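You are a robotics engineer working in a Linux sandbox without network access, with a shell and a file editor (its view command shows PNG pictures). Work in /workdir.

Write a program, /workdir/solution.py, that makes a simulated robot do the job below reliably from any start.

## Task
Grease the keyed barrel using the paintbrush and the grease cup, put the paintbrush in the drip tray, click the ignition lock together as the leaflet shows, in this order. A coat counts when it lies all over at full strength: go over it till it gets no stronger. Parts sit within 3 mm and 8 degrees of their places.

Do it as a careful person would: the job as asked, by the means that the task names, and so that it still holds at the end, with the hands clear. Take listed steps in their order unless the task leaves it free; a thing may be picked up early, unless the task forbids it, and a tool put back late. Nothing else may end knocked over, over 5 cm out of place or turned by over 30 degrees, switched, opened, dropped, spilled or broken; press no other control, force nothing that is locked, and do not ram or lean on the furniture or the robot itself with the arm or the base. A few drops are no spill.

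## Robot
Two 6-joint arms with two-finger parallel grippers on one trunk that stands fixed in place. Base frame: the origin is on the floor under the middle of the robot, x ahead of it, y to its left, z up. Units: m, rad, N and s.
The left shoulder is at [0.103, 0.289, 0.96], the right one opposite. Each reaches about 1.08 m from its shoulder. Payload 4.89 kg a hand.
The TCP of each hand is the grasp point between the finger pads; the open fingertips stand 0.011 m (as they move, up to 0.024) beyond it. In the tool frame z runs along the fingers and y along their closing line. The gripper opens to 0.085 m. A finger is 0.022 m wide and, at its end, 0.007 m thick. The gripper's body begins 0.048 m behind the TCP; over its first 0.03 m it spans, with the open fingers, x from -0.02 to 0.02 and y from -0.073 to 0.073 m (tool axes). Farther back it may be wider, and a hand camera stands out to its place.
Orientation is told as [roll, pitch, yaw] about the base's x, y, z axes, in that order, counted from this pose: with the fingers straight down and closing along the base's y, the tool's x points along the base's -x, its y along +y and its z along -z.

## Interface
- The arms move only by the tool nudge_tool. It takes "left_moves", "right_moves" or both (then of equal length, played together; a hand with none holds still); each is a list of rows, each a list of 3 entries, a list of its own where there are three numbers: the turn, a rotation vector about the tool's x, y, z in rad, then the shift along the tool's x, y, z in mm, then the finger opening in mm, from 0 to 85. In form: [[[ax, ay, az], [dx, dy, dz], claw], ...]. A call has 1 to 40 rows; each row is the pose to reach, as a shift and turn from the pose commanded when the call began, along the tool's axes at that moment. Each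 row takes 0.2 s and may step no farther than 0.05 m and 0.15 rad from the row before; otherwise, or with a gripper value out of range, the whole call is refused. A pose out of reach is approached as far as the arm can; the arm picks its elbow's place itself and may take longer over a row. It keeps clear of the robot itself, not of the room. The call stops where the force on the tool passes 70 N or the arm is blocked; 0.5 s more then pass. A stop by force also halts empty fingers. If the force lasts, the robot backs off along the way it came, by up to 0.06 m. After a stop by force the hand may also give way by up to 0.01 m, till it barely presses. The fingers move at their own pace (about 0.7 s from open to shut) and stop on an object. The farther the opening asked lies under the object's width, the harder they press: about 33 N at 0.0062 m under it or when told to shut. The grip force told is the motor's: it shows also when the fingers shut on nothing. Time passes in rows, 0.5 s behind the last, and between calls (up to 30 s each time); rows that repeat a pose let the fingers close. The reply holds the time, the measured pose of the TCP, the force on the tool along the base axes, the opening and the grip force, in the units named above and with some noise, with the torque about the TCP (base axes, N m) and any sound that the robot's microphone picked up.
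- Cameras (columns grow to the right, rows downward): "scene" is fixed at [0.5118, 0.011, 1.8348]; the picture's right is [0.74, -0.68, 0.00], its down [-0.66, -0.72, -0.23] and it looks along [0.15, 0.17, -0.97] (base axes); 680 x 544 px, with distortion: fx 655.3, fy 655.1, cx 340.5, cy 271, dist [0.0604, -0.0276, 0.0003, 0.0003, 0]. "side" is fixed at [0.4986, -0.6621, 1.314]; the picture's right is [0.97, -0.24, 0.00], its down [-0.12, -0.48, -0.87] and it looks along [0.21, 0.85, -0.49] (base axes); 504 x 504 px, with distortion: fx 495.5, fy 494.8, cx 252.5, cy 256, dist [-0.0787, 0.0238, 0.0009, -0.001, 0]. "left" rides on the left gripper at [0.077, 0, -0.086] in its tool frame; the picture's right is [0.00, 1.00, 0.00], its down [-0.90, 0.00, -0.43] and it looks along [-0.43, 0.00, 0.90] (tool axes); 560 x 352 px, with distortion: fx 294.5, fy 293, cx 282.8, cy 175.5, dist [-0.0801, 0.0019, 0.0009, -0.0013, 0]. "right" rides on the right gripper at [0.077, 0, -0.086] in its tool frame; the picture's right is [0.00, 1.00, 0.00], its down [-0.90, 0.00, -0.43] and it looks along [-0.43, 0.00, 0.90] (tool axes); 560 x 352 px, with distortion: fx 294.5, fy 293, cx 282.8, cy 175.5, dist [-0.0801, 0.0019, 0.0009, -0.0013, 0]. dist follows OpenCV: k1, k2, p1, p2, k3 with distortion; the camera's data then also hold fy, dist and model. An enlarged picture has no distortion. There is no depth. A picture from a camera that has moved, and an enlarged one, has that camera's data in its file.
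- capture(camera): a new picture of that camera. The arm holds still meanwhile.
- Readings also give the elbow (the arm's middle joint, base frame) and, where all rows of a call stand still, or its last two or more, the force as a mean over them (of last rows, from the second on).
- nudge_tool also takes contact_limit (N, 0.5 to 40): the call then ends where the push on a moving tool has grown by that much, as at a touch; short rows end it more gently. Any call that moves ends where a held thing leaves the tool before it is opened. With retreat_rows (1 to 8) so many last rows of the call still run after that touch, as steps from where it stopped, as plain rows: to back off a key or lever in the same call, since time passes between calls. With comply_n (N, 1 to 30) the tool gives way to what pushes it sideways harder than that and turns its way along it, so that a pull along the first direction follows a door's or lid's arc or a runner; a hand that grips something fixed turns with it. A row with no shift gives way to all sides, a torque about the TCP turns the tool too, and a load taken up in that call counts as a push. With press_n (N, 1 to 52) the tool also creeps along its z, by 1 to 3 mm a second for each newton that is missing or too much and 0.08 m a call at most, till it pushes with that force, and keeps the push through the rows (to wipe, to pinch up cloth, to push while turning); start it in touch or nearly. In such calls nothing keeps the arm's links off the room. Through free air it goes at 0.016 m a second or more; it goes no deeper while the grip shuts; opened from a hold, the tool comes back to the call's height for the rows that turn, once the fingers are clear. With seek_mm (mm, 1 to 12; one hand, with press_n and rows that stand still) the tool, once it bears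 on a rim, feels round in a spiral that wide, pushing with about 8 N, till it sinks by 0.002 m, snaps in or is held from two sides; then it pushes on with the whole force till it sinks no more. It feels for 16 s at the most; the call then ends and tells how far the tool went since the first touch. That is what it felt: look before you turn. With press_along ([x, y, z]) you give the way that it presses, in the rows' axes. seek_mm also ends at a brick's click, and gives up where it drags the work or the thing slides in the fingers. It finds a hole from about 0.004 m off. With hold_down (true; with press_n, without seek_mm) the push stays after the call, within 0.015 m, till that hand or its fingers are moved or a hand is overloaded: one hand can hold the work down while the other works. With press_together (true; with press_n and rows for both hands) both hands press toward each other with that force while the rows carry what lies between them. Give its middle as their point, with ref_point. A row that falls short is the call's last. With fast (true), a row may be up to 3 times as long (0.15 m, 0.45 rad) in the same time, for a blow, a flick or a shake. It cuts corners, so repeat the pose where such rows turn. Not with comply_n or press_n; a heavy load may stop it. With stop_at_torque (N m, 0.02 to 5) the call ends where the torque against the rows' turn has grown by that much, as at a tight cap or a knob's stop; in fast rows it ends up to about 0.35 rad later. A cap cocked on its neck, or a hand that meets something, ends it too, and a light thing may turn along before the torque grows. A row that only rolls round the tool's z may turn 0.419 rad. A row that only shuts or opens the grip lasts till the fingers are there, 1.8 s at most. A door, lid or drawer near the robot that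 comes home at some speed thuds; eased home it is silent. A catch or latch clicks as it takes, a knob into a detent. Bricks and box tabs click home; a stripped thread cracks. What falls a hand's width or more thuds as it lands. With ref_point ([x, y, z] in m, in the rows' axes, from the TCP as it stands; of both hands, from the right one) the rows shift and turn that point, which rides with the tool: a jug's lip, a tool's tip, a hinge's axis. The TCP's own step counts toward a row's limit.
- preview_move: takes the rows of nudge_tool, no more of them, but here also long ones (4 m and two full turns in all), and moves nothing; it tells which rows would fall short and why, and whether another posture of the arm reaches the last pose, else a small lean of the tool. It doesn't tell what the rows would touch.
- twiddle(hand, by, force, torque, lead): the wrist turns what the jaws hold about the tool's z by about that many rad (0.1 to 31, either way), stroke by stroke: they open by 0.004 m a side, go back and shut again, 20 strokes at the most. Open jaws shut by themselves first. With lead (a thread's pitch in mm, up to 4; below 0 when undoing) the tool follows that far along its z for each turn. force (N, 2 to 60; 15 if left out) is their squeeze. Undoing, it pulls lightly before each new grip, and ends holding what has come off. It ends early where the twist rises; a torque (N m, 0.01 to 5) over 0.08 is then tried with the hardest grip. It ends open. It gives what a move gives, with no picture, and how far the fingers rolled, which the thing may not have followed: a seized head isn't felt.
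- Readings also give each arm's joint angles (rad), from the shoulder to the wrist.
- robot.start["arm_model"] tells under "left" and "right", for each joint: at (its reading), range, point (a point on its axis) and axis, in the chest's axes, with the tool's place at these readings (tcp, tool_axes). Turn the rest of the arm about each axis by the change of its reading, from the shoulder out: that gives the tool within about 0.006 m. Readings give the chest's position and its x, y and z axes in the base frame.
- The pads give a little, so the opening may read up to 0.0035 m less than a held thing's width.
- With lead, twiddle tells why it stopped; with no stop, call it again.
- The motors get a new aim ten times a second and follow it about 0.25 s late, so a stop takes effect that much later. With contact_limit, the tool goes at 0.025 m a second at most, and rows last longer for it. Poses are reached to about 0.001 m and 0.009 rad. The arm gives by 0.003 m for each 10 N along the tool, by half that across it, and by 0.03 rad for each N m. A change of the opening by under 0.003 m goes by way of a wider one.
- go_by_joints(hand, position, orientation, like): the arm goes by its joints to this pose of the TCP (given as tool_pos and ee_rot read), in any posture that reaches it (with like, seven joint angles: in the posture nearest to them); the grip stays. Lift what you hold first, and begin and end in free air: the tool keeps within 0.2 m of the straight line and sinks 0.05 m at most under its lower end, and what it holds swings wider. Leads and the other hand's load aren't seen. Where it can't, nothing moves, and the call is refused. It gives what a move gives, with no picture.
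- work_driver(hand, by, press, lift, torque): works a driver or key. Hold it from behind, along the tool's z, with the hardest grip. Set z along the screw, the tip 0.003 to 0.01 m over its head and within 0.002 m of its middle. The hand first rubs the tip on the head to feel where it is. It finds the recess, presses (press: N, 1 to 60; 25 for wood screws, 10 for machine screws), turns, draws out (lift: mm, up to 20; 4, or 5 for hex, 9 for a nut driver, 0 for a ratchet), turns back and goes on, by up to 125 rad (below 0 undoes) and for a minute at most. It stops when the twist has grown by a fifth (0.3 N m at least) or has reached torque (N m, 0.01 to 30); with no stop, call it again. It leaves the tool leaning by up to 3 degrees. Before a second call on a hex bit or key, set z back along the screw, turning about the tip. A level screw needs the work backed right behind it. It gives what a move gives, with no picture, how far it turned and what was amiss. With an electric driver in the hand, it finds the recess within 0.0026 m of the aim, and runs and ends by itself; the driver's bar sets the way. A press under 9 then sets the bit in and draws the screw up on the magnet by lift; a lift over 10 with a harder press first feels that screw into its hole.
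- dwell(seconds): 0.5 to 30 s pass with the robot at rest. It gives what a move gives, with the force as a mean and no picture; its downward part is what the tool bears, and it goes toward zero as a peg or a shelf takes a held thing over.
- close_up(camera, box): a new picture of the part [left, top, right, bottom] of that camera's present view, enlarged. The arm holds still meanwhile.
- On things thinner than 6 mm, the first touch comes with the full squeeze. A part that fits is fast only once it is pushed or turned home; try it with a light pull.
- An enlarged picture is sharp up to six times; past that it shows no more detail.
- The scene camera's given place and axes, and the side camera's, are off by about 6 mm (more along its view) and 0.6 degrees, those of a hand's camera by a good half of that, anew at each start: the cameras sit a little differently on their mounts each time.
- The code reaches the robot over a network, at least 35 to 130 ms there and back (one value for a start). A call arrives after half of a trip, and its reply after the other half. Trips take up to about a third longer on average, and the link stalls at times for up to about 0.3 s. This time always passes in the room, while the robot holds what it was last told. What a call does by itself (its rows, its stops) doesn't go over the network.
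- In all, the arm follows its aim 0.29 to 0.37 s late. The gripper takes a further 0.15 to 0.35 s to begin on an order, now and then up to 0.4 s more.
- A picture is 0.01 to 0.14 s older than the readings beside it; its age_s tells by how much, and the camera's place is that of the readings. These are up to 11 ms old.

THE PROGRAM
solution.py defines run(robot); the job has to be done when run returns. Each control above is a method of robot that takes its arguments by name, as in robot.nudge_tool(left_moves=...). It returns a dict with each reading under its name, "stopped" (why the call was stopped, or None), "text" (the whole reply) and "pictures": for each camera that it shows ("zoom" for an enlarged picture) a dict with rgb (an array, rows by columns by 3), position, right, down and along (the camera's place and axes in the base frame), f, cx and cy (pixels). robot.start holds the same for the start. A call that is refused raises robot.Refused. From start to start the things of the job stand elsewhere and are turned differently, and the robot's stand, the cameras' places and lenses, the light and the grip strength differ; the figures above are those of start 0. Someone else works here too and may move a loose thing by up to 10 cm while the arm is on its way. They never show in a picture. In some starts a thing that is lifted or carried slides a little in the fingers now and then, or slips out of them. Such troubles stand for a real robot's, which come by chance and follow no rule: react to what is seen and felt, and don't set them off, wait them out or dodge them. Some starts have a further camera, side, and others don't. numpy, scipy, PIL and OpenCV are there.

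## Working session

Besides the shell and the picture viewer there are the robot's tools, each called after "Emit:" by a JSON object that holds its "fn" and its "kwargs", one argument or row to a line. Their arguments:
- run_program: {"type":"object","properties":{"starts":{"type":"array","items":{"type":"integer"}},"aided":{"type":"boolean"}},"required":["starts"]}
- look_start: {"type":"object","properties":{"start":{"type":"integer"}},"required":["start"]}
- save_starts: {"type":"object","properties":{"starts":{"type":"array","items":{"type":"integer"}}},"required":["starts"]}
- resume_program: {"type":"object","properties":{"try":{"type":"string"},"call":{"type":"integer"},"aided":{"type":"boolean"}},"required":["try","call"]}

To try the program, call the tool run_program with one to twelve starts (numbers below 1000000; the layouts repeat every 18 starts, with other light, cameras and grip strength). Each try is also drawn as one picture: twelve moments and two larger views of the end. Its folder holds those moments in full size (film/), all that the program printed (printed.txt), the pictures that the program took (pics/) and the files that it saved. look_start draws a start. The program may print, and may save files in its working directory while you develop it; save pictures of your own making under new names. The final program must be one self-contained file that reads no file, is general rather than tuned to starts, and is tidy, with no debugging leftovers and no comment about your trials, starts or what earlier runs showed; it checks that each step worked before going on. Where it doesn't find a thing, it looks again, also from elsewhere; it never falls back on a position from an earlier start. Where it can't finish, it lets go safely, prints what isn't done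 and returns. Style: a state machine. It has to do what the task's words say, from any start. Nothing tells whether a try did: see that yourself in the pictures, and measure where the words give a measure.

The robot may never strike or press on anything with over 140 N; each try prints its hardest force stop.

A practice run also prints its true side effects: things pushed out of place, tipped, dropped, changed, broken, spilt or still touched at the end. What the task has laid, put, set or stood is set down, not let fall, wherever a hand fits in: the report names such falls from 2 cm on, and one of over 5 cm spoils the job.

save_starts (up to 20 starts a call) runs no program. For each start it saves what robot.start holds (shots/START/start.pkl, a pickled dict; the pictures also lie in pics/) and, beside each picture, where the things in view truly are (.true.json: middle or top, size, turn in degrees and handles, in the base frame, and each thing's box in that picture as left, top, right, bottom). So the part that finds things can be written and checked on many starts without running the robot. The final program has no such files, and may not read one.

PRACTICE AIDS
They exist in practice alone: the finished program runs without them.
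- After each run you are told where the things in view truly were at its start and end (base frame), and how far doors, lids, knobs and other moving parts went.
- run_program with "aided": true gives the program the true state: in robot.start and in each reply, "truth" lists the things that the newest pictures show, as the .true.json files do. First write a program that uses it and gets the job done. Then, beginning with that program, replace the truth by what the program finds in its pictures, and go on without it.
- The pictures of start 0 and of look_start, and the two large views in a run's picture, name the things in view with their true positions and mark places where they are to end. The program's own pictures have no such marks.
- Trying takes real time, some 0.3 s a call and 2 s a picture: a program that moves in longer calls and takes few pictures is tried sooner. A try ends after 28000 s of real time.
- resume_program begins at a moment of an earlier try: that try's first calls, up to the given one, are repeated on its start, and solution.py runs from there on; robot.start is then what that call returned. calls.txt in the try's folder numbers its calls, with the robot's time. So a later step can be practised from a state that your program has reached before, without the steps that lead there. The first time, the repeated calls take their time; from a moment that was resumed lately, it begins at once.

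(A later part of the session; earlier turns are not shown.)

```bash
cd /workdir; ls; wc -l src/*.py tools/*.py; ls runs | tail -20; ls data data/r27
```

```text
data
pics
runs
shots
solution.py
src
start0
tmp
tools
   105 src/00_head.py
   195 src/10_arm.py
   140 src/20_shapes.py
   189 src/30_models.py
   282 src/40_vision.py
    71 src/45_rig.py
   163 src/50_bench.py
   220 src/55_plan.py
    60 src/60_pilot.py
   242 src/65_eyes.py
   177 src/70_hands.py
   133 src/75_painter.py
   124 src/80_job.py
    80 tools/base.py
    16 tools/coat.py
    58 tools/collect.py
   112 tools/dev.py
    44 tools/dev_old.py
    10 tools/ds.py
    15 tools/e1.py
    32 tools/e2.py
    30 tools/e3.py
    31 tools/e4.py
    40 tools/e5.py
    42 tools/e6.py
    13 tools/e7.py
    12 tools/e8.py
     4 tools/ed.py
    74 tools/lib.py
     4 tools/m1.py
    14 tools/mont.py
    17 tools/rect.py
     7 tools/strip.py
  2756 total
025_start13
025_start14
025_start16
025_start2
025_start3
025_start4
025_start5
025_start6
025_start9
026_start13
026_start4
026_start5
027_start0
027_start1
027_start11
027_start13
027_start15
027_start16
027_start3
027_start5
data:
cal0.pkl
cal1.pkl
cal10.pkl
cal11.pkl
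cal12.pkl
cal13.pkl
cal14.pkl
cal15.pkl
cal16.pkl
cal17.pkl
cal2.pkl
cal3.pkl
cal4.pkl
cal5.pkl
cal6.pkl
cal7.pkl
cal8.pkl
cal9.pkl
close0.pkl
close1.pkl
close10.pkl
close11.pkl
close12.pkl
close13.pkl
close14.pkl
close15.pkl
close16.pkl
close17.pkl
close2.pkl
close3.pkl
close4.pkl
close5.pkl
close6.pkl
close7.pkl
close8.pkl
close9.pkl
d0.pkl
d1.pkl
d10.pkl
d11.pkl
d12.pkl
d13.pkl
d14.pkl
d15.pkl
d16.pkl
d17.pkl
d2.pkl
d3.pkl
d4.pkl
d5.pkl
d6.pkl
d7.pkl
d8.pkl
d9.pkl
hand.pkl
mosaics.pkl
r24
r25
r26
r27
scan0.pkl
scan1.pkl
scan10.pkl
scan11.pkl
scan12.pkl
scan13.pkl
scan14.pkl
scan15.pkl
scan16.pkl
scan17.pkl
scan2.pkl
scan3.pkl
scan4.pkl
scan5.pkl
scan6.pkl
scan7.pkl
scan8.pkl
scan9.pkl
side16.pkl
src_r25

data/r27:
log0.txt
log1.txt
log11.txt
log13.txt
log15.txt
log16.txt
log3.txt
log5.txt
rec0.pkl
rec1.pkl
rec11.pkl
rec13.pkl
rec15.pkl
rec16.pkl
rec3.pkl
rec5.pkl
```

```bash
cd /workdir; cat src/00_head.py src/10_arm.py src/20_shapes.py
```

```text
"""Grease the keyed barrel, lay the brush in the drip tray, click the ignition lock together.

Lengths are in mm, angles in rad, and poses are 4 x 4 matrices in the base frame.
"""
import itertools
import math
import re
from contextlib import suppress
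from dataclasses import dataclass
from enum import Enum, auto
from functools import cached_property, lru_cache, reduce

import cv2
import numpy as np
from scipy.linalg import block_diag
from scipy.spatial.transform import Rotation

DEG = np.pi / 180
UP = np.array([0.0, 0.0, 1.0])


class Trouble(Exception):
    """A step did not work out."""


# ---------------------------------------------------------------- geometry

def unit(v):
    v = np.asarray(v, float)
    return v / np.sqrt((v * v).sum(axis=-1, keepdims=True) + 1e-24)


def norm(v):
    return math.hypot(*v)


def cross(a, b):
    return np.array([a[1] * b[2] - a[2] * b[1], a[2] * b[0] - a[0] * b[2], a[0] * b[1] - a[1] * b[0]])


def wrap(angle):
    return (angle + np.pi) % (2 * np.pi) - np.pi


def turn(vector):
    return cv2.Rodrigues(np.asarray(vector, float))[0]


def turn_vector(R):
    return Rotation.from_matrix(R[:3, :3]).as_rotvec()


def spin(angle):
    return turn(UP * angle)


def swing(a, b):
    """The shortest rotation that takes direction a to direction b."""
    return turn(unit(cross(a, b)) * angle_between(a, b))


def angle_between(a, b):
    return math.atan2(norm(cross(a, b)), np.dot(a, b))


def level(angle):
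    return np.array([math.cos(angle), math.sin(angle), 0.0])


def bearing(v):
    return math.atan2(v[1], v[0])


def frame(position=(0, 0, 0), R=np.eye(3)):
    T = np.eye(4)
    T[:3, :3], T[:3, 3] = R, position
    return T


def inverse(T):
    return frame(-T[:3, :3].T @ T[:3, 3], T[:3, :3].T)


def carry(T, points):
    return np.asarray(points, float) @ T[:3, :3].T + T[:3, 3]


def shifted(T, offset):
    return frame(T[:3, 3] + offset, T[:3, :3])


def nudged(T, step):
    """T turned about its own origin by step[3:] and shifted by step[:3]."""
    return frame(T[:3, 3] + step[:3], turn(step[3:]) @ T[:3, :3])


def difference(T, start):
    """The step that nudges start onto T."""
    return np.r_[T[:3, 3] - start[:3, 3], turn_vector(T[:3, :3] @ start[:3, :3].T)]


def stiffness(shift, tilt, yaw, height=None):
    """The prior of a pose that is known to within these spreads."""
    return np.diag(np.array([shift, shift, height or shift, tilt, tilt, yaw], float) ** -2.0)

# ---------------------------------------------------------------- arms

FINGERS_DOWN = np.diag([-1.0, 1.0, -1.0])
ROLL_RANGE = 166 * DEG
REACH_SPARE = 9.0
WIDE = 85.0
GIVE = np.array([0.15, 0.15, 0.3])      # mm for each newton along the tool's axes


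def tip_length(opening):
    """How far the fingertips stand beyond the TCP."""
    return np.interp(opening, [0, 15, 30, 50, 68, 85], [24.0, 24.1, 23.5, 20.9, 16.9, 10.9])


def hand_axes(yaw, lean=0.0, towards=0.0):
    """Fingers down at this yaw, then swung by lean so that they point towards a bearing."""
    return turn(level(towards - np.pi / 2) * lean) @ spin(yaw) @ FINGERS_DOWN


@dataclass
class Load:
    """What a hand holds, where it sits in the tool's frame, and how it is held."""
    thing: "Thing"
    seat: np.ndarray
    grip: "Grip"


class Arm:
    """One arm: its readings, its reach and its moves."""

    def __init__(self, rig, side):
        self.rig, self.side = rig, side
        model = rig.robot.start["arm_model"][side]
        joints = 1000 * np.array(model["point"])
        across = np.array(model["axis"][1])
        self.shoulder = joints[0] + 1000 * np.array(rig.readings["chest position"])
        self.offset = float((joints[6] - joints[0]) @ across)
        flat = joints - np.outer(joints @ across, across)
        self.span = norm(flat[3] - flat[1]) + norm(flat[4] - flat[3])
        wrist = joints[5] + across * ((joints[6] - joints[5]) @ across)
        self.wrist_link = abs(float((joints[6] - joints[5]) @ model["axis"][5]))
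        self.hand_length = float((1000 * np.array(model["tcp"]) - wrist) @ model["tool_axes"][2])
        self.outward = np.sign(self.shoulder[1])
        self.rest = frame(self.shoulder + (340, 140 * self.outward, 60), hand_axes(20 * DEG * self.outward))
        self.aim, self.jaw, self.load = self.pose, min(WIDE, self.opening), None
        self.clicked = False

    def reading(self, name):
        return np.array(self.rig.readings[f"{self.side}_{name}"], float)

    @property
    def pose(self):
        axes = Rotation.from_euler("xyz", self.reading("ee_rot")).as_matrix() @ FINGERS_DOWN
        return frame(1000 * self.reading("tool_pos"), axes)

    @property
    def opening(self):
        return 1000 * float(self.reading("gripper_width"))

    @property
    def carried(self):
        return self.pose @ self.load.seat

    def wrist(self, T):
        """For a hand pose: the middle of the wrist, the link that leads to it, and the bearing of the arm."""
        middle = T[:3, 3] - self.hand_length * T[:3, 2]
        out = middle - self.shoulder
        heading = bearing(out) - math.asin(max(-1.0, min(1.0, self.offset / norm(out[:2]))))
        return middle, unit(cross(T[:3, 2], level(heading + np.pi / 2))), heading

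    def joints(self, T):
        """The middles of the three wrist joints."""
        middle, link, heading = self.wrist(T)
        second = middle - self.wrist_link * link
        return np.array([middle, second, second - self.offset * level(heading + np.pi / 2)])

    def spare(self, T):
        """How much reach is left at a hand pose."""
        stretch = norm(self.joints(T)[2] - self.shoulder)
        return min(self.span - stretch, stretch - 220)

    def roll(self, T):
        link = self.wrist(T)[1]
        return math.atan2(-T[:3, 1] @ link, -T[:3, 0] @ link)

    def reaches(self, T):
        return self.spare(T) > REACH_SPARE and abs(self.roll(T)) < ROLL_RANGE

    def heading(self, point):
        return self.wrist(frame(point, FINGERS_DOWN))[2]

    def balls(self, T):
        """Middles and radii of balls that cover the hand, its load, the wrist and the forearm at a hand pose."""
        joints = self.joints(T)
        forearm = joints[2] + np.outer((90, 180), unit(self.shoulder + 300 * UP - joints[2]))
        middles = [carry(T, [(0, 0, -5), (0, 0, -65), (80, 0, -100), (0, 0, -150)]), joints, forearm]
        radii = [40, 72, 30, 48, 55, 55, 60, 60, 60]
        if self.load:
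            middles.append(carry(T @ self.load.seat, np.outer(np.linspace(0, self.load.thing.shape.high[2], 6), UP)))
            radii += [10] * 6
        return np.vstack(middles), np.array(radii)

    def room(self, T, other):
        """About how far this arm, at a hand pose, stays from the other arm as that stands."""
        (own, own_radii), (others, other_radii) = self.balls(T), other.balls(other.aim)
        return float((np.linalg.norm(own[:, None] - others, axis=2) - own_radii[:, None] - other_radii).min())

    def split(self, T):
        """Position, lean vector and a yaw that is unwrapped as the wrist can take it."""
        lean = swing(-UP, T[:3, 2])
        yaw, near = bearing(-(lean.T @ T[:3, 0])), self.wrist(T)[2] + self.roll(T)
        return np.r_[T[:3, 3], turn_vector(lean), near + wrap(yaw - near)]

    @staticmethod
    def join(v):
        return frame(v[:3], turn(v[3:6]) @ spin(v[6]) @ FINGERS_DOWN)

    def steps(self, way, step, swivel=0.14):
        """Poses, a step or a swivel apart, from the present aim through the poses of the way."""
        poses, last = [], self.split(self.aim)
        for goal in map(self.split, way):
            change = goal - last
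            count = max(1, math.ceil(max(norm(change[:3]) / step, (norm(change[3:6]) + abs(change[6])) / swivel)))
            poses += [self.join(last + change * k / count) for k in range(1, count + 1)]
            last = goal
        return poses

    def drawn_in(self, T):
        """The pose drawn towards the shoulder as far as the reach needs."""
        for _ in range(30):
            if self.spare(T) > REACH_SPARE / 2:
                break
            T = shifted(T, -4 * level(bearing(T[:3, 3] - self.shoulder)))
        return T

    def send(self, poses, **options):
        """Runs the poses as the rows of one call, listens for a click, and tells why it was stopped, if it was."""
        local = [inverse(self.aim) @ T for T in poses]
        rows = [[turn_vector(T).tolist(), T[:3, 3].tolist(), float(self.jaw)] for T in local]
        reply = self.rig.call("nudge_tool", **{self.side + "_moves": rows}, **options)
        self.aim = self.pose
        self.clicked |= bool(re.search(r"heard:.*(snap|click)", reply["text"]))
        self.rig.check_loads()
        return reply["stopped"]

    def play(self, poses, **options):
        """Runs through the poses. Tells whether a touch ended that; any other hitch is a Trouble."""
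        for first in range(0, len(poses), 40):
            batch = poses[first:first + 40]
            stopped = self.send(batch, **options)
            error = difference(self.pose, batch[-1])
            if stopped and "contact_limit" in options:
                return True
            if stopped or norm(error[:3]) > 8:
                raise Trouble(f"the {self.side} arm did not arrive: {stopped or 'it fell short'}")
            if norm(error[:3]) < 3 and norm(error[3:]) < 0.03:
                self.aim = nudged(batch[-1], 0.25 * error)
        return False

    def move(self, *way, step=45.0, **options):
        return self.play(self.steps(way, step), **options)

    def feel(self, goal, limit, step=2.0):
        """Creeps towards the goal; tells whether it touched something on the way."""
        return self.move(goal, step=step, contact_limit=limit)

    def press(self, way, force, rows=5, **options):
        self.send([self.aim] * rows, press_n=force, press_along=(way @ self.aim[:3, :3]).tolist(), **options)

    def ease(self):
        """Backs off till the hand barely presses."""
        for _ in range(3):
            force, axes = self.reading("ft_force"), self.aim[:3, :3]
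            if norm(force) < 3:
                break
            self.send([shifted(self.aim, axes @ (GIVE * (force @ axes)))] * 3)

    def settle(self, goal):
        """Small corrections till the measured pose is near the goal."""
        for _ in range(2):
            error = difference(goal, self.pose)
            if norm(error[:3]) < 0.7:
                break
            self.move(nudged(self.aim, 0.7 * error))

    def set_jaw(self, opening):
        """Opens or shuts the fingers and waits till they are at rest."""
        self.jaw = opening
        self.play([self.aim])
        for _ in range(3):
            last = self.opening
            self.play([self.aim])
            if abs(self.opening - last) < 0.6:
                break

# ---------------------------------------------------------------- shapes

def line_samples(a, b, pitch):
    """Points and tangents along a straight edge."""
    a, b = np.asarray(a, float), np.asarray(b, float)
    count = int(round(norm(b - a) / pitch))
    return np.hstack([a + np.outer(np.arange(count) + 0.5, b - a) / max(count, 1), np.tile(unit(b - a), (count, 1))])


def arc_samples(centre, radius, first, sweep, pitch):
    """Points and tangents along a level arc."""
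    count = int(round(radius * sweep / pitch))
    angles = first + sweep * (np.arange(count) + 0.5) / max(count, 1)
    c, s = np.cos(angles), np.sin(angles)
    return np.c_[centre + radius * np.c_[c, s, 0 * c], -s, c, 0 * c]


@dataclass
class Round:
    """An upright cylinder, or a cone if it has another radius at its top."""
    radius: float
    low: float
    high: float
    top: float = None
    at: tuple = (0.0, 0.0)

    def radius_at(self, z):
        if self.top is None:
            return self.radius
        return self.radius + (self.top - self.radius) * np.clip((z - self.low) / (self.high - self.low), 0, 1)

    def bounds(self):
        r = max(self.radius, self.top or 0)
        return [self.at[0] - r, self.at[1] - r, self.low], [self.at[0] + r, self.at[1] + r, self.high]

    def distance(self, p):
        across = np.sqrt((p[0] - self.at[0]) ** 2 + (p[1] - self.at[1]) ** 2) - self.radius_at(p[2])
        return np.maximum(across, np.maximum(self.low - p[2], p[2] - self.high))

    def edges(self, pitch):
        return np.vstack([arc_samples([*self.at, z], self.radius_at(z), 0, 2 * np.pi, pitch)
                          for z in {self.low, self.high}])

    def flanks(self, eye, pitch):
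        """The two lines at which the wall turns away from the eye."""
        foot = np.array([*self.at, 0.0])
        half = np.arccos(self.radius / max(self.radius, norm((eye - foot)[:2])))
        ways = [level(bearing(eye - foot) + sign * half) for sign in (1, -1)]
        ends = [[foot + self.radius_at(z) * way + z * UP for z in (self.low, self.high)] for way in ways]
        return np.vstack([line_samples(a, b, pitch) for a, b in ends])


class Block:
    """A box between pairs of x, y and z; its corners are rounded about the given axis."""

    def __init__(self, x, y, z, rounded=0.5, axis=2):
        self.limits, self.rounded = np.transpose([x, y, z]).astype(float), rounded
        self.order = np.roll([0, 1, 2], 2 - axis)
        self.back = np.r_[np.argsort(self.order), np.argsort(self.order) + 3]
        (x0, y0, self.low), (x1, y1, self.high) = self.limits[:, self.order] + np.outer([1, -1], [rounded, rounded, 0])
        self.corners = np.array([(x1, y1, 0), (x0, y1, 0), (x0, y0, 0), (x1, y0, 0)])

    def bounds(self):
        return self.limits

    def distance(self, p):
        low, high = self.limits.tolist()
        a, b, c = (np.maximum(low[k] - p[k], p[k] - high[k]) for k in self.order)
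        corner = np.sqrt(np.maximum(a + self.rounded, 0) ** 2 + np.maximum(b + self.rounded, 0) ** 2)
        return np.maximum(np.where(corner > 0, corner - self.rounded, np.maximum(a, b)), c)

    def edges(self, pitch):
        samples = []
        for z, k in itertools.product({self.low, self.high}, range(4)):
            out, corner = self.rounded * level(k * np.pi / 2), self.corners[k] + z * UP
            samples += [line_samples(self.corners[k - 1] + z * UP + out, corner + out, pitch),
                        arc_samples(corner, self.rounded, k * np.pi / 2, np.pi / 2, pitch)]
        return np.vstack(samples)[:, self.back]

    def flanks(self, eye, pitch):
        """The two corners at which the wall turns away from the eye."""
        sight, samples = bearing(eye[self.order] - self.corners.mean(axis=0)), []
        for side in (sight + np.pi / 2, sight - np.pi / 2):
            foot = self.corners[int(side // (np.pi / 2)) % 4] + self.rounded * level(side)
            samples.append(line_samples(foot + self.low * UP, foot + self.high * UP, pitch))
        return np.vstack(samples)[:, self.back]


class Shape:
    """A body made of solids less hollows, with marks drawn on it."""
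    SIGHT = np.geomspace(1.0, 70.0, 22)[:, None, None]

    def __init__(self, solids, hollows=(), marks=(), pitch=1.3):
        self.solids, self.hollows, self.marks, self.pitch = solids, hollows, marks, pitch
        samples = np.vstack([piece.edges(pitch) for piece in (*solids, *hollows)])
        self.samples = np.vstack([samples[self.on_corner(samples)]] + [m.edges(pitch) for m in marks])
        corners = np.vstack([piece.bounds() for piece in solids])
        self.low, self.high = corners.min(axis=0), corners.max(axis=0)
        self.middle, self.radius = (self.low + self.high) / 2, norm(self.high - self.low) / 2

    @cached_property
    def body(self):
        """Points spread through the inside."""
        axes = (np.arange(a + 0.4, b, 1.5 * self.pitch) for a, b in zip(self.low, self.high))
        grid = np.stack(np.meshgrid(*axes), axis=-1).reshape(-1, 3)
        return grid[self.distance(grid) < 0]

    @cached_property
    def skin(self):
        """Points on the edges and along the walls."""
        walls = [piece.flanks(1e4 * level(angle), 4 * self.pitch)
                 for piece in self.solids for angle in np.arange(4) * np.pi / 4]
        return np.vstack([self.samples] + walls)[:, :3]

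    def distance(self, points):
        """About how far the points lie outside the body."""
        p = np.ascontiguousarray(np.moveaxis(points, -1, 0), np.float32)
        outside = reduce(np.minimum, (piece.distance(p) for piece in self.solids))
        return reduce(np.maximum, (-piece.distance(p) for piece in self.hollows), outside)

    def on_corner(self, samples):
        first = unit(np.cross(samples[:, 3:], np.where(abs(samples[:, 5:]) > 0.5, level(0), UP)))
        second = np.cross(samples[:, 3:], first)
        angles = (np.arange(16) + 0.5)[:, None, None] * np.pi / 8
        around = samples[:, :3] + 0.3 * (np.cos(angles) * first + np.sin(angles) * second)
        return ~np.isin(np.sum(self.distance(around) < 0, axis=0), (0, 8, 16))

    def hides(self, points, eye, flare=0.0):
        """Whether the lines of sight, which flare by this angle, run into the body."""
        return (self.distance(points + self.SIGHT * unit(eye - points)) - flare * self.SIGHT[..., 0]).min(axis=0) < -0.2

    def outline(self, eye):
        """Points and tangents of the edges that show from this place in the body's frame."""
        samples = np.vstack([self.samples] + [piece.flanks(eye, self.pitch) for piece in self.solids])
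        sight = unit(eye - samples[:, :3])
        broadside = np.abs(np.sum(sight * samples[:, 3:], axis=1)) < 0.95
        samples = samples[broadside & ~self.hides(samples[:, :3], eye)]
        return samples[:, :3], samples[:, 3:]
```

```bash
cd /workdir; cat src/30_models.py
```

```text
# ---------------------------------------------------------------- the things of the job

def screws(x, y, z, middle=(0, 0)):
    return [Round(3.6, z, z, at=(middle[0] + a * x, middle[1] + b * y)) for a in (1, -1) for b in (1, -1)]


BENCH_HEIGHT = 740.0

# The fixtures, in the frame of the nest: its origin lies on the bench under the pocket.
SOCKET_AT = (-20.0, -88.7)
NEST = Shape([Block((-46.4, 46.5), (-52.5, 52.5), (0.6, 9.7), 2), Block((-27.2, 25.5), (-25.4, 25.4), (9.7, 18), 5)],
             [Round(16.9, 9.7, 18), Block((-27.2, 0), (-8, 8), (9.7, 18))],
             [Block((31, 40.3), (-31.5, 31.5), (10.3, 10.3))] + screws(39.5, 46, 10.4), pitch=2.0)
SOCKET = Shape([Block((-48, 8), (-116.2, -61.0), (0, 8), 2), Round(10.6, 8, 21, at=SOCKET_AT)],
               [Round(6.9, 8, 21, at=SOCKET_AT)], screws(21.5, 21.5, 8.3, SOCKET_AT))
BOARDS = Shape([Block((-80, 68), (70, 237), (0, 8), 2), Block((50, 300), (268, 430), (0, 8), 2),
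                Block((-144.5, -105), (-150, 18), (0, 8), 2),
                Block((-137, -113), (-8.5, 0.5), (8, 28), 2), Block((-137, -113), (-134, -125), (8, 28), 2)],
               [Block((-132.5, -117.5), (-150, 15), (20.7, 50))],
               screws(67.5, 77, 8.3, (-6, 154)) + screws(13.5, 77.5, 8.3, (-125, -66)), pitch=2.5)
FIXTURES = (NEST, SOCKET, BOARDS)
STATION = Shape(*([piece for shape in FIXTURES for piece in getattr(shape, kind)]
                  for kind in ("solids", "hollows", "marks")), pitch=3.0)

BRUSH_ON_REST = frame((-125, 42, 25), turn([90 * DEG, 0, 0]))

# What the hands keep clear of besides: the bench, the leaflet behind the work and the next station's kit.
TABLE = Shape([Block((-215, 400), (-900, 900), (-30, 0))], pitch=100)
BACKDROP = Shape([Block((0, 600), (-260, 250), (-100, 0))], pitch=100)
BACKDROP_AT = frame((165, 0, 0), turn([0, -58 * DEG, 0]))
NEXT_STATION = Shape([Block((75, 300), (295, 600), (0, 24)), Block((225, 400), (270, 600), (0, 85))], pitch=100)

# The loose things, each standing on the origin, turned as it is to end.
BASE = Shape([Round(16.2, 0.5, 24), Block((-27.3, -14), (-6.8, 6.8), (1.5, 11.6)),
              Block((-31, -27), (-4, 4), (4.5, 8.5))],
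             [Round(11.5, 14, 23), Round(11.5, 23, 24, top=12.5)])
ROTOR = Shape([Round(9.8, 0, 1.9, top=11), Round(11, 1.9, 18)], [Round(6.5, 14, 17), Round(6.5, 17, 18, top=7.5)],
              [Round(11, 5, 5)])
RING = Shape([Round(14, 0, 8)], [Round(11.5, 0, 7.2), Round(11.5, 7.2, 8, top=12.3)])
HOUSING = Shape([Round(19.6, 0, 16.8), Round(12.2, 16.8, 41.6), Block((-7, 7), (-32.3, 32.3), (11, 12.8), 3)],
                [Round(16.8, 0, 13), Round(7.1, 13, 40), Round(7.1, 40, 41.6, top=8.2),
                 Round(3.2, 11, 12.8, at=(0, 26)), Round(3.2, 11, 12.8, at=(0, -26))])
CAP = Shape([Round(15.1, 0, 11)], [Round(12.6, 0, 8), Round(8.1, 8, 9.8), Round(8.1, 9.8, 11, top=9.3)])
BARREL = Shape([Block((-1.6, 1.6), (-3.5, 3.5), (0, 2.5)), Round(5.6, 2.5, 3.8), Round(4.7, 3.8, 5), Round(6.5, 5, 29.6),
                Round(7.4, 29.6, 32.3), Round(7.1, 32.3, 33.7), Block((-4.5, 4.5), (-1, 1), (33.7, 37)),
                Block((-11.1, 11.1), (-2.9, 2.9), (37, 58.8), 5.5, axis=1)])
CUP = Shape([Round(42, 0, 52, top=44.3)], [Round(42, 38, 80, top=45.9)], [Round(43.3, 52, 52)], pitch=2.5)
TRAY = Shape([Block((-29, 29), (-149, 149), (2, 14), 10)], [Block((-26, 26), (-146, 146), (4, 40), 8)],
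             [Block((-26, 26), (-146, 146), (14, 14), 8)], pitch=3.0)
BRUSH = Shape([Round(4.2, 0, 18), Round(4, 18, 48), Round(4.4, 48, 261, top=2.4)], pitch=2.0)


@lru_cache(maxsize=None)
def hand_shape(opening):
    """The gripper with its camera, in the tool's frame."""
    tip, solids = tip_length(opening), []
    for side, (width, inner, outer, back, front) in itertools.product((1, -1), (
            (11, 0, 7, 37, 0), (7.5, 7, 14, 40, 6.5), (14, 1, 32, 56, 39), (14, 1, 42, 72, 56))):
        across = sorted(side * (opening / 2 + np.array([inner, outer])))
        solids.append(Block((-width, width), across, (tip - back, tip - front), 2, axis=1))
    solids += [Block((-20, 20), (-70, 70), (-95, -52), 12, axis=0), Round(38, -200, -100),
               Block((-55, -31), (-18, 18), (-122, -82)), Block((62, 98), (-16, 16), (-126, -82), 12, axis=1)]
    return Shape(solids, pitch=3.5)


UPRIGHT, LYING, INVERTED = 0.0, 90 * DEG, 180 * DEG


@dataclass(eq=False)
class Grip:
    """A way to hold a thing: across a width, between two heights, at one of these yaws."""
    width: float
    low: float
    high: float
    yaws: np.ndarray
    cost: float = 0.0
    roll: float = 0.08          # how far the thing may be turned about the line of the fingers


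@dataclass(eq=False)
class Thing:
    """A loose thing: how it looks and is held, and where it is believed to be."""
    name: str
    shape: Shape
    colour: tuple               # its tint against that of the bench
    spread: tuple
    period: float = 0.0         # the yaw after which it looks the same; 0 if it is round
    step: float = 20 * DEG      # how far apart the yaws are that a search tries
    usual: tuple = (UPRIGHT,)   # the tilts at which it mostly rests
    rare: tuple = ()
    sure: float = 0.55          # a close look that scores more than this leaves no doubt
    faintest: float = 0.1       # the least score that it has in the overview where it is
    warm_at: float = None       # a height at which it is redder than as far from its other end
    grips: tuple = ()
    seat: float = None          # the height of its foot in the finished lock
    mate: int = None            # which of the parts guides it there, if not the nest
    thumbs: float = None        # if it clicks home: the opening at which the fingertips can press on its top
    wobble: float = 0.25        # how far it may be tilted against a guess
    clicked: bool = False
    pose: np.ndarray = None
    score: float = 0.0          # that of the sighting which gave the pose
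    last_seen: np.ndarray = None    # its pose before it was lost

    @property
    def middle(self):
        return carry(self.pose, self.shape.middle)

    @property
    def points(self):
        return self.shape.skin

    @property
    def snaps(self):
        return self.thumbs is not None

    def lose(self):
        self.last_seen, self.pose = self.pose, None

    def attitudes(self, tilts, roll, slack):
        """The turns that it may have at these tilts: a roll apart about its axis, and with its ends a slack apart."""
        for tilt in tilts:
            count = max(1, round(2 * np.pi * self.shape.radius * math.sin(tilt) / slack))
            yaws = np.arange(0, max(self.period - DEG, DEG), self.step if count == 1 else roll)
            for heading, yaw in itertools.product(np.arange(count) * 2 * np.pi / count, yaws):
                yield turn(level(heading) * tilt) @ spin(heading + yaw)

    def variants(self, pose):
        """The turns that are near that of a pose, with either end first."""
        step, across = 6 / self.shape.radius, unit(cross(pose[:3, 2], UP))
        pitches = step * np.arange(-int(0.45 / step), int(0.45 / step) + 1)
        yaws = np.arange(0, max(self.period - DEG, DEG), 30 * DEG)
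        for pitch, slew, end, yaw in itertools.product(pitches, (-step, 0, step), (0, np.pi), yaws):
            yield turn(pitch * across + slew * UP) @ pose[:3, :3] @ turn([end, 0, 0]) @ spin(yaw)

    def placed(self, middle, attitude):
        return frame(middle - attitude @ self.shape.middle, attitude)

    def right_way_round(self, pose, views):
        """The pose, turned end for end if the thing's colours say so."""
        def warmth(height):
            found = []
            for view in views:
                facing = bearing(carry(inverse(pose), view.eye)) + np.linspace(-1, 1, 9)
                points = [self.shape.high[0] * level(angle) + (height + rise) * UP
                          for angle in facing for rise in (-1, 0, 1)]
                found.append(tint(view.colours(carry(pose, points))) @ (0, 1, -1))
            return np.mean(found)

        length = self.shape.high[2]
        if self.warm_at is not None and warmth(length - self.warm_at) > warmth(self.warm_at) + 0.03:
            return pose @ frame(length * UP, turn([np.pi, 0, 0]))
        return pose


ANY_YAW = np.arange(0, 360, 15) * DEG
FACETS = np.arange(11.25, 360, 22.5) * DEG
KEY_FLATS = Grip(6.4, 38, 58, np.array([0, 180]) * DEG, roll=0.008)
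KEY_EDGES = Grip(22.6, 42, 53, np.array([90, 270]) * DEG, cost=1.0)
BARREL_SIDES = Grip(13.0, 6, 28, np.array([90, 270]) * DEG, cost=1.0)
HANDLE = Grip(8.0, 83, 110, ANY_YAW)
HANDLE_MIDDLE = Grip(7.6, 110, 160, ANY_YAW)


def lock_parts():
    """The parts in the order of the leaflet."""
    return [
        Thing("switch base", BASE, (-1.15, 0.1, 0.13), (0.5, 0.09, 0.12), 360 * DEG,
              rare=(LYING, INVERTED), grips=(Grip(32.4, 1, 24, FACETS),), seat=10),
        Thing("contact rotor", ROTOR, (0.2, 0.13, 0.06), (0.4, 0.06, 0.06), usual=(UPRIGHT, LYING),
              rare=(INVERTED,), sure=0.6, warm_at=3.5, grips=(Grip(22, 2, 18, ANY_YAW),), seat=24, mate=0),
        Thing("detent ring", RING, (-0.3, 0.3, -0.65), (0.5, 0.17, 0.45),
              rare=(LYING, INVERTED), sure=0.66, grips=(Grip(28, 0, 8, ANY_YAW),), seat=34, mate=1),
        Thing("ignition housing", HOUSING, (-0.3, 0.06, 0.12), (0.9, 0.05, 0.06), 180 * DEG, sure=0.52,
              rare=(LYING, INVERTED), grips=(Grip(24.4, 17, 41.5, FACETS), Grip(39.2, 0, 16.5, FACETS, cost=1.5)),
              seat=29, mate=0, thumbs=14),
        Thing("face cap", CAP, (-0.1, 0.12, 0.06), (0.8, 0.06, 0.06),
              rare=(LYING, INVERTED), sure=0.62, grips=(Grip(30.2, 0, 11, ANY_YAW),), seat=63, mate=3, thumbs=18),
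        Thing("keyed barrel", BARREL, (-0.85, 0.07, 0.1), (0.5, 0.08, 0.1), 180 * DEG,
              usual=(UPRIGHT, LYING), sure=0.45, grips=(KEY_FLATS, KEY_EDGES, BARREL_SIDES), seat=39, mate=3, thumbs=0)]


def grease_kit():
    """The cup, the tray and the brush."""
    return [
        Thing("grease cup", CUP, (-0.75, 0.22, -0.65), (0.6, 0.25, 0.5), faintest=0.4, wobble=0.002),
        Thing("drip tray", TRAY, (-0.05, 0.09, 0.1), (0.6, 0.06, 0.07), 180 * DEG, 3 * DEG, faintest=0.4, wobble=0.002),
        Thing("paintbrush", BRUSH, (-0.1, 0.33, -1.1), (0.5, 0.2, 0.7), usual=(LYING,), sure=0.6,
              faintest=0.25, warm_at=226, grips=(HANDLE,), wobble=0.015)]
```

```bash
cd /workdir; cat src/55_plan.py
```

```text
# ---------------------------------------------------------------- planning grasps

PLAY = 8.0          # the fingers open by this much more than the width that they are to hold
HOVER = 42.0        # the hand waits this far above its grasp
MOST_LEAN = 66 * DEG
LEANS = DEG * np.array([0, 7, -7, 15, -15] + [sign * a for a in range(25, 125, 10) for sign in (1, -1)])


@dataclass
class Stance:
    """A hand's pose on a grip, in the thing's frame and before its yaw about the thing's axis."""
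    grip: Grip
    lean: float
    pose: np.ndarray
    cost: float


@dataclass
class Plan:
    arm: Arm
    grip: Grip
    grasp: np.ndarray   # the hand's pose at the thing
    goal: np.ndarray    # the thing's pose when it is put down
    cost: float


def stances(grips, leans, depths=(2, 4, 6.5, 10)):
    """The stances in which the pads cover enough of the grip, the firmest first."""
    found = []
    for grip, lean, share, depth in itertools.product(grips, leans, (0.2, 0.5, 0.8), depths):
        axes = FINGERS_DOWN @ turn([0, lean, 0])
        tips = UP * (grip.low + share * (grip.high - grip.low)) + depth * axes[:, 2]
        on_pad = (np.outer(np.arange(grip.low + 0.25, grip.high, 0.5), UP) - tips) @ axes
        covered = 0.5 * np.sum((np.abs(on_pad[:, 0]) < 10) & (on_pad[:, 2] < -0.7))
        if covered >= 4:
            cost = grip.cost + 0.8 * abs(math.sin(lean)) + max(0, 14 - covered) / 5 + max(0, 5 - depth) * abs(lean) / 4
            found.append(Stance(grip, lean, frame(tips - tip_length(grip.width) * axes[:, 2], axes), cost))
    return sorted(found, key=lambda stance: stance.cost)


@lru_cache(maxsize=None)
def hand_points(width):
    """Points on a hand that is about to close on this width."""
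    shut = hand_shape(width).samples[:, :3]
    return np.vstack([hand_shape(width + PLAY).samples[::2, :3], shut[shut[:, 2] > 18]])


def way_out(hand):
    """The steepest way up along the faces of the pads."""
    return unit(UP - hand[:3, 1] * hand[2, 1])


def arm_points(arm, hand, points):
    """Points of the hand and its load, and the sides of the wrist that face the bench and the leaflet."""
    joints = arm.joints(hand)
    return np.vstack([carry(hand, points), joints - 62 * UP, joints + 62 * unit((1, 0, -0.6))])


def strain(arm, hand, width, obstacles):
    """How awkward a hand pose is to reach and how tight it is there; infinite if it will not do."""
    if -hand[2, 2] < math.cos(MOST_LEAN):
        return np.inf
    hover = shifted(hand, HOVER * way_out(hand))
    spare, roll = min(arm.spare(hand), arm.spare(hover)), abs(arm.roll(hand))
    if spare < REACH_SPARE or roll > ROLL_RANGE - 10 * DEG:
        return np.inf
    points = arm_points(arm, hand, hand_points(width))
    clear = gaps(points, obstacles)
    if clear.min() < 0.8 or any(gaps(points + up * way_out(hand), obstacles).min() < 0.8 for up in (14, 28, HOVER)):
        return np.inf
    return 3 * np.sum(np.maximum(0, 1 - clear / 6) ** 2) + max(0, 25 - spare) / 25 + 0.08 * roll + 1 + hand[2, 2]


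def landing(arm, seat, width, goals, obstacles):
    """The least awkward hand pose that brings a thing, seated so in the hand, to one of the goals."""
    best, unseat = (np.inf, None), inverse(seat)
    for cost, goal in goals:
        if cost < best[0] - 0.3:
            hand = goal @ unseat
            best = min(best, (cost + strain(arm, hand, width, obstacles), hand), key=lambda entry: entry[0])
    return best


def plan_move(thing, goals, any_yaw, choices, arms, obstacles):
    """The best way to take the thing to one of the goals, which are pairs of cost and pose; or None.

    With any_yaw, the thing may arrive turned about its own axis.
    """
    best, loosest = None, np.inf
    for stance in choices:
        if stance.cost > loosest:
            break
        width, landings = stance.grip.width, {}
        for arm, yaw in itertools.product(arms, stance.grip.yaws):
            hold, key = frame(R=spin(yaw)) @ stance.pose, (arm, None if any_yaw else yaw)
            grasp = thing.pose @ hold
            if stance.cost + landings.get(key, [0])[0] >= (best.cost if best else np.inf):
                continue
            cost = stance.cost + strain(arm, grasp, width, obstacles)
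            if cost == np.inf or thing.shape.distance(carry(hold, hand_shape(width + 4).samples[:, :3])).min() < 1:
                continue
            if key not in landings:
                landings[key] = landing(arm, inverse(stance.pose if any_yaw else hold), width, goals, obstacles)
            cost += landings[key][0]
            if cost < (best.cost if best else np.inf):
                best = Plan(arm, stance.grip, grasp, landings[key][1] @ inverse(hold), cost)
                loosest = min(loosest, cost - 0.2, stance.cost + max(0.8, cost / 3))
    return best


class Planner:
    """Chooses the goals for a thing and finds the grasp that takes it there."""

    def __init__(self, rig, bench):
        self.rig, self.bench = rig, bench

    @property
    def idle(self):
        return [arm for arm in self.rig.arms if arm.load is None]

    def seat_goals(self, part):
        yaws = np.arange(0, 359 * DEG, part.period) if part.period else ANY_YAW
        return [(0.0, self.bench.nest @ frame(part.seat * UP, spin(yaw))) for yaw in yaws]

    def spot_goals(self, part, attitudes):
        """The free places with each of the attitudes, which are pairs of cost and turn."""
        return [(0.3 * rank + cost, frame(spot - (part.points @ attitude[2]).min() * UP, attitude))
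                for rank, spot in enumerate(self.bench.free_spots(part)) for cost, attitude in attitudes]

    def standing_goals(self, part):
        """Upright on a free place; a round part is squat, and rights itself from a slant."""
        slants = (0,) if part.period else (0, 22 * DEG, -22 * DEG)
        return self.spot_goals(part, [(2 * abs(slant), spin(yaw) @ turn([0, slant, 0]))
                                      for slant in slants for yaw in ANY_YAW[::3]])

    def lying_goals(self, part):
        """On its side with its top towards the robot, from where a hand can stand it up."""
        axis = part.pose[:3, 2]
        headings = [bearing(axis)] if abs(axis[2]) < 0.7 else bearing(part.pose[:3, 0]) + ANY_YAW[::6]
        return self.spot_goals(part, [
            (abs(off), spin(np.pi + off - heading) @ swing(axis, level(heading)) @ part.pose[:3, :3])
            for heading in headings for off in (0, 35 * DEG, -35 * DEG)])

    def brush_goals(self, pose, lifts):
        """The brush over a pose, rolled any way and lifted a little, as the fingers need room under it."""
        return [(0.2 * lift, shifted(pose, lift * UP) @ frame(R=spin(yaw))) for lift in lifts for yaw in ANY_YAW]

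    def rest_goals(self):
        return self.brush_goals(self.bench.nest @ BRUSH_ON_REST, (0, 3, 6))

    def tray_goals(self):
        brush, floor = self.bench.brush, carry(self.bench.tray.pose, (0, 0, 8.4))
        poses = [brush.placed(floor, self.bench.tray.pose[:3, :3] @ turn([end, 0, 0])) for end in (LYING, -LYING)]
        return [goal for pose in poses for goal in self.brush_goals(pose, (3, 7, 10, 13, 16))]

    def to_seat(self, part, *without):
        goals = self.seat_goals(part)
        loose = [(other.shape, other.pose) for other in self.bench.loose(part, *self.bench.fitted, *without)]
        if gaps(carry(goals[0][1], part.points), loose).min() < 4:
            return None
        return plan_move(part, goals, not part.period, stances(part.grips, LEANS[:7]), self.idle,
                         self.bench.obstacles(part, *without))

    def to_spot(self, part, *without):
        """To a free place, upright if that can be done at once and else on its side."""
        choices, obstacles = stances(part.grips, LEANS), self.bench.obstacles(part, *without)
        plan = plan_move(part, self.standing_goals(part), True, choices, self.idle, obstacles)
        if plan is None and tilt_of(part.pose) > 50 * DEG:
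            plan = plan_move(part, self.lying_goals(part), False, choices, self.idle, obstacles)
        return plan

    def to_hold(self, barrel, *without):
        """The barrel by the flats of its key, in line with the left hand."""
        return plan_move(barrel, self.standing_goals(barrel), True, stances([KEY_FLATS], LEANS[:1]), [self.rig.left],
                         self.bench.obstacles(barrel, *without))

    def to_paint(self, brush, *without):
        """The brush deep in the right hand, slanting forward like a pen."""
        return plan_move(brush, self.tray_goals(), True, stances([HANDLE], [60 * DEG], [9]), [self.rig.right],
                         self.bench.obstacles(brush, *without))

    def to_rest(self, brush, *without):
        return self.lay_brush(self.rest_goals(), without)

    def to_tray(self, brush, *without):
        return self.lay_brush(self.tray_goals(), without)

    def lay_brush(self, goals, without):
        brush, choices = self.bench.brush, stances([HANDLE, HANDLE_MIDDLE], [LYING], (3.0, 6.5))
        return plan_move(brush, goals, True, choices, self.idle, self.bench.obstacles(brush, *without))

    def goal_for(self, arm, *choices):
        """The goal that suits what the hand holds, from the first of these lists that has one."""
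        for goals in choices:
            hand = landing(arm, arm.load.seat, arm.load.grip.width, goals, self.bench.obstacles())[1]
            if hand is not None:
                return hand @ arm.load.seat
        raise Trouble(f"there is no room to put down the {arm.load.thing.name}")

    def in_the_way(self, thing, planner):
        """A loose thing near this one or near the nest without which the planner finds a way; or None."""
        def distance(other):
            near = gaps(carry(other.pose, other.points), [(thing.shape, thing.pose)], 90)[0]
            return min(near, norm(other.middle - self.bench.at(0, 0)))

        others = [other for other in self.bench.loose(thing, *self.bench.fitted) if other.grips]
        others = sorted((other for other in others if distance(other) < 80), key=distance)
        for count in range(1, len(others) + 1):
            if planner(thing, *others[:count]):
                return others[count - 1]
        return None

    def clearing(self, thing, planner):
        """What to move first, and how, where the planner cannot take a thing as it lies."""
        brush = self.bench.brush
        moved = brush if self.bench.under_brush(thing) else self.in_the_way(thing, planner) or thing
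        if moved is not brush:
            return moved, self.to_spot(moved)
        return brush, self.to_rest(brush) if thing is brush or self.bench.brush_in_tray() else self.to_tray(brush)
```

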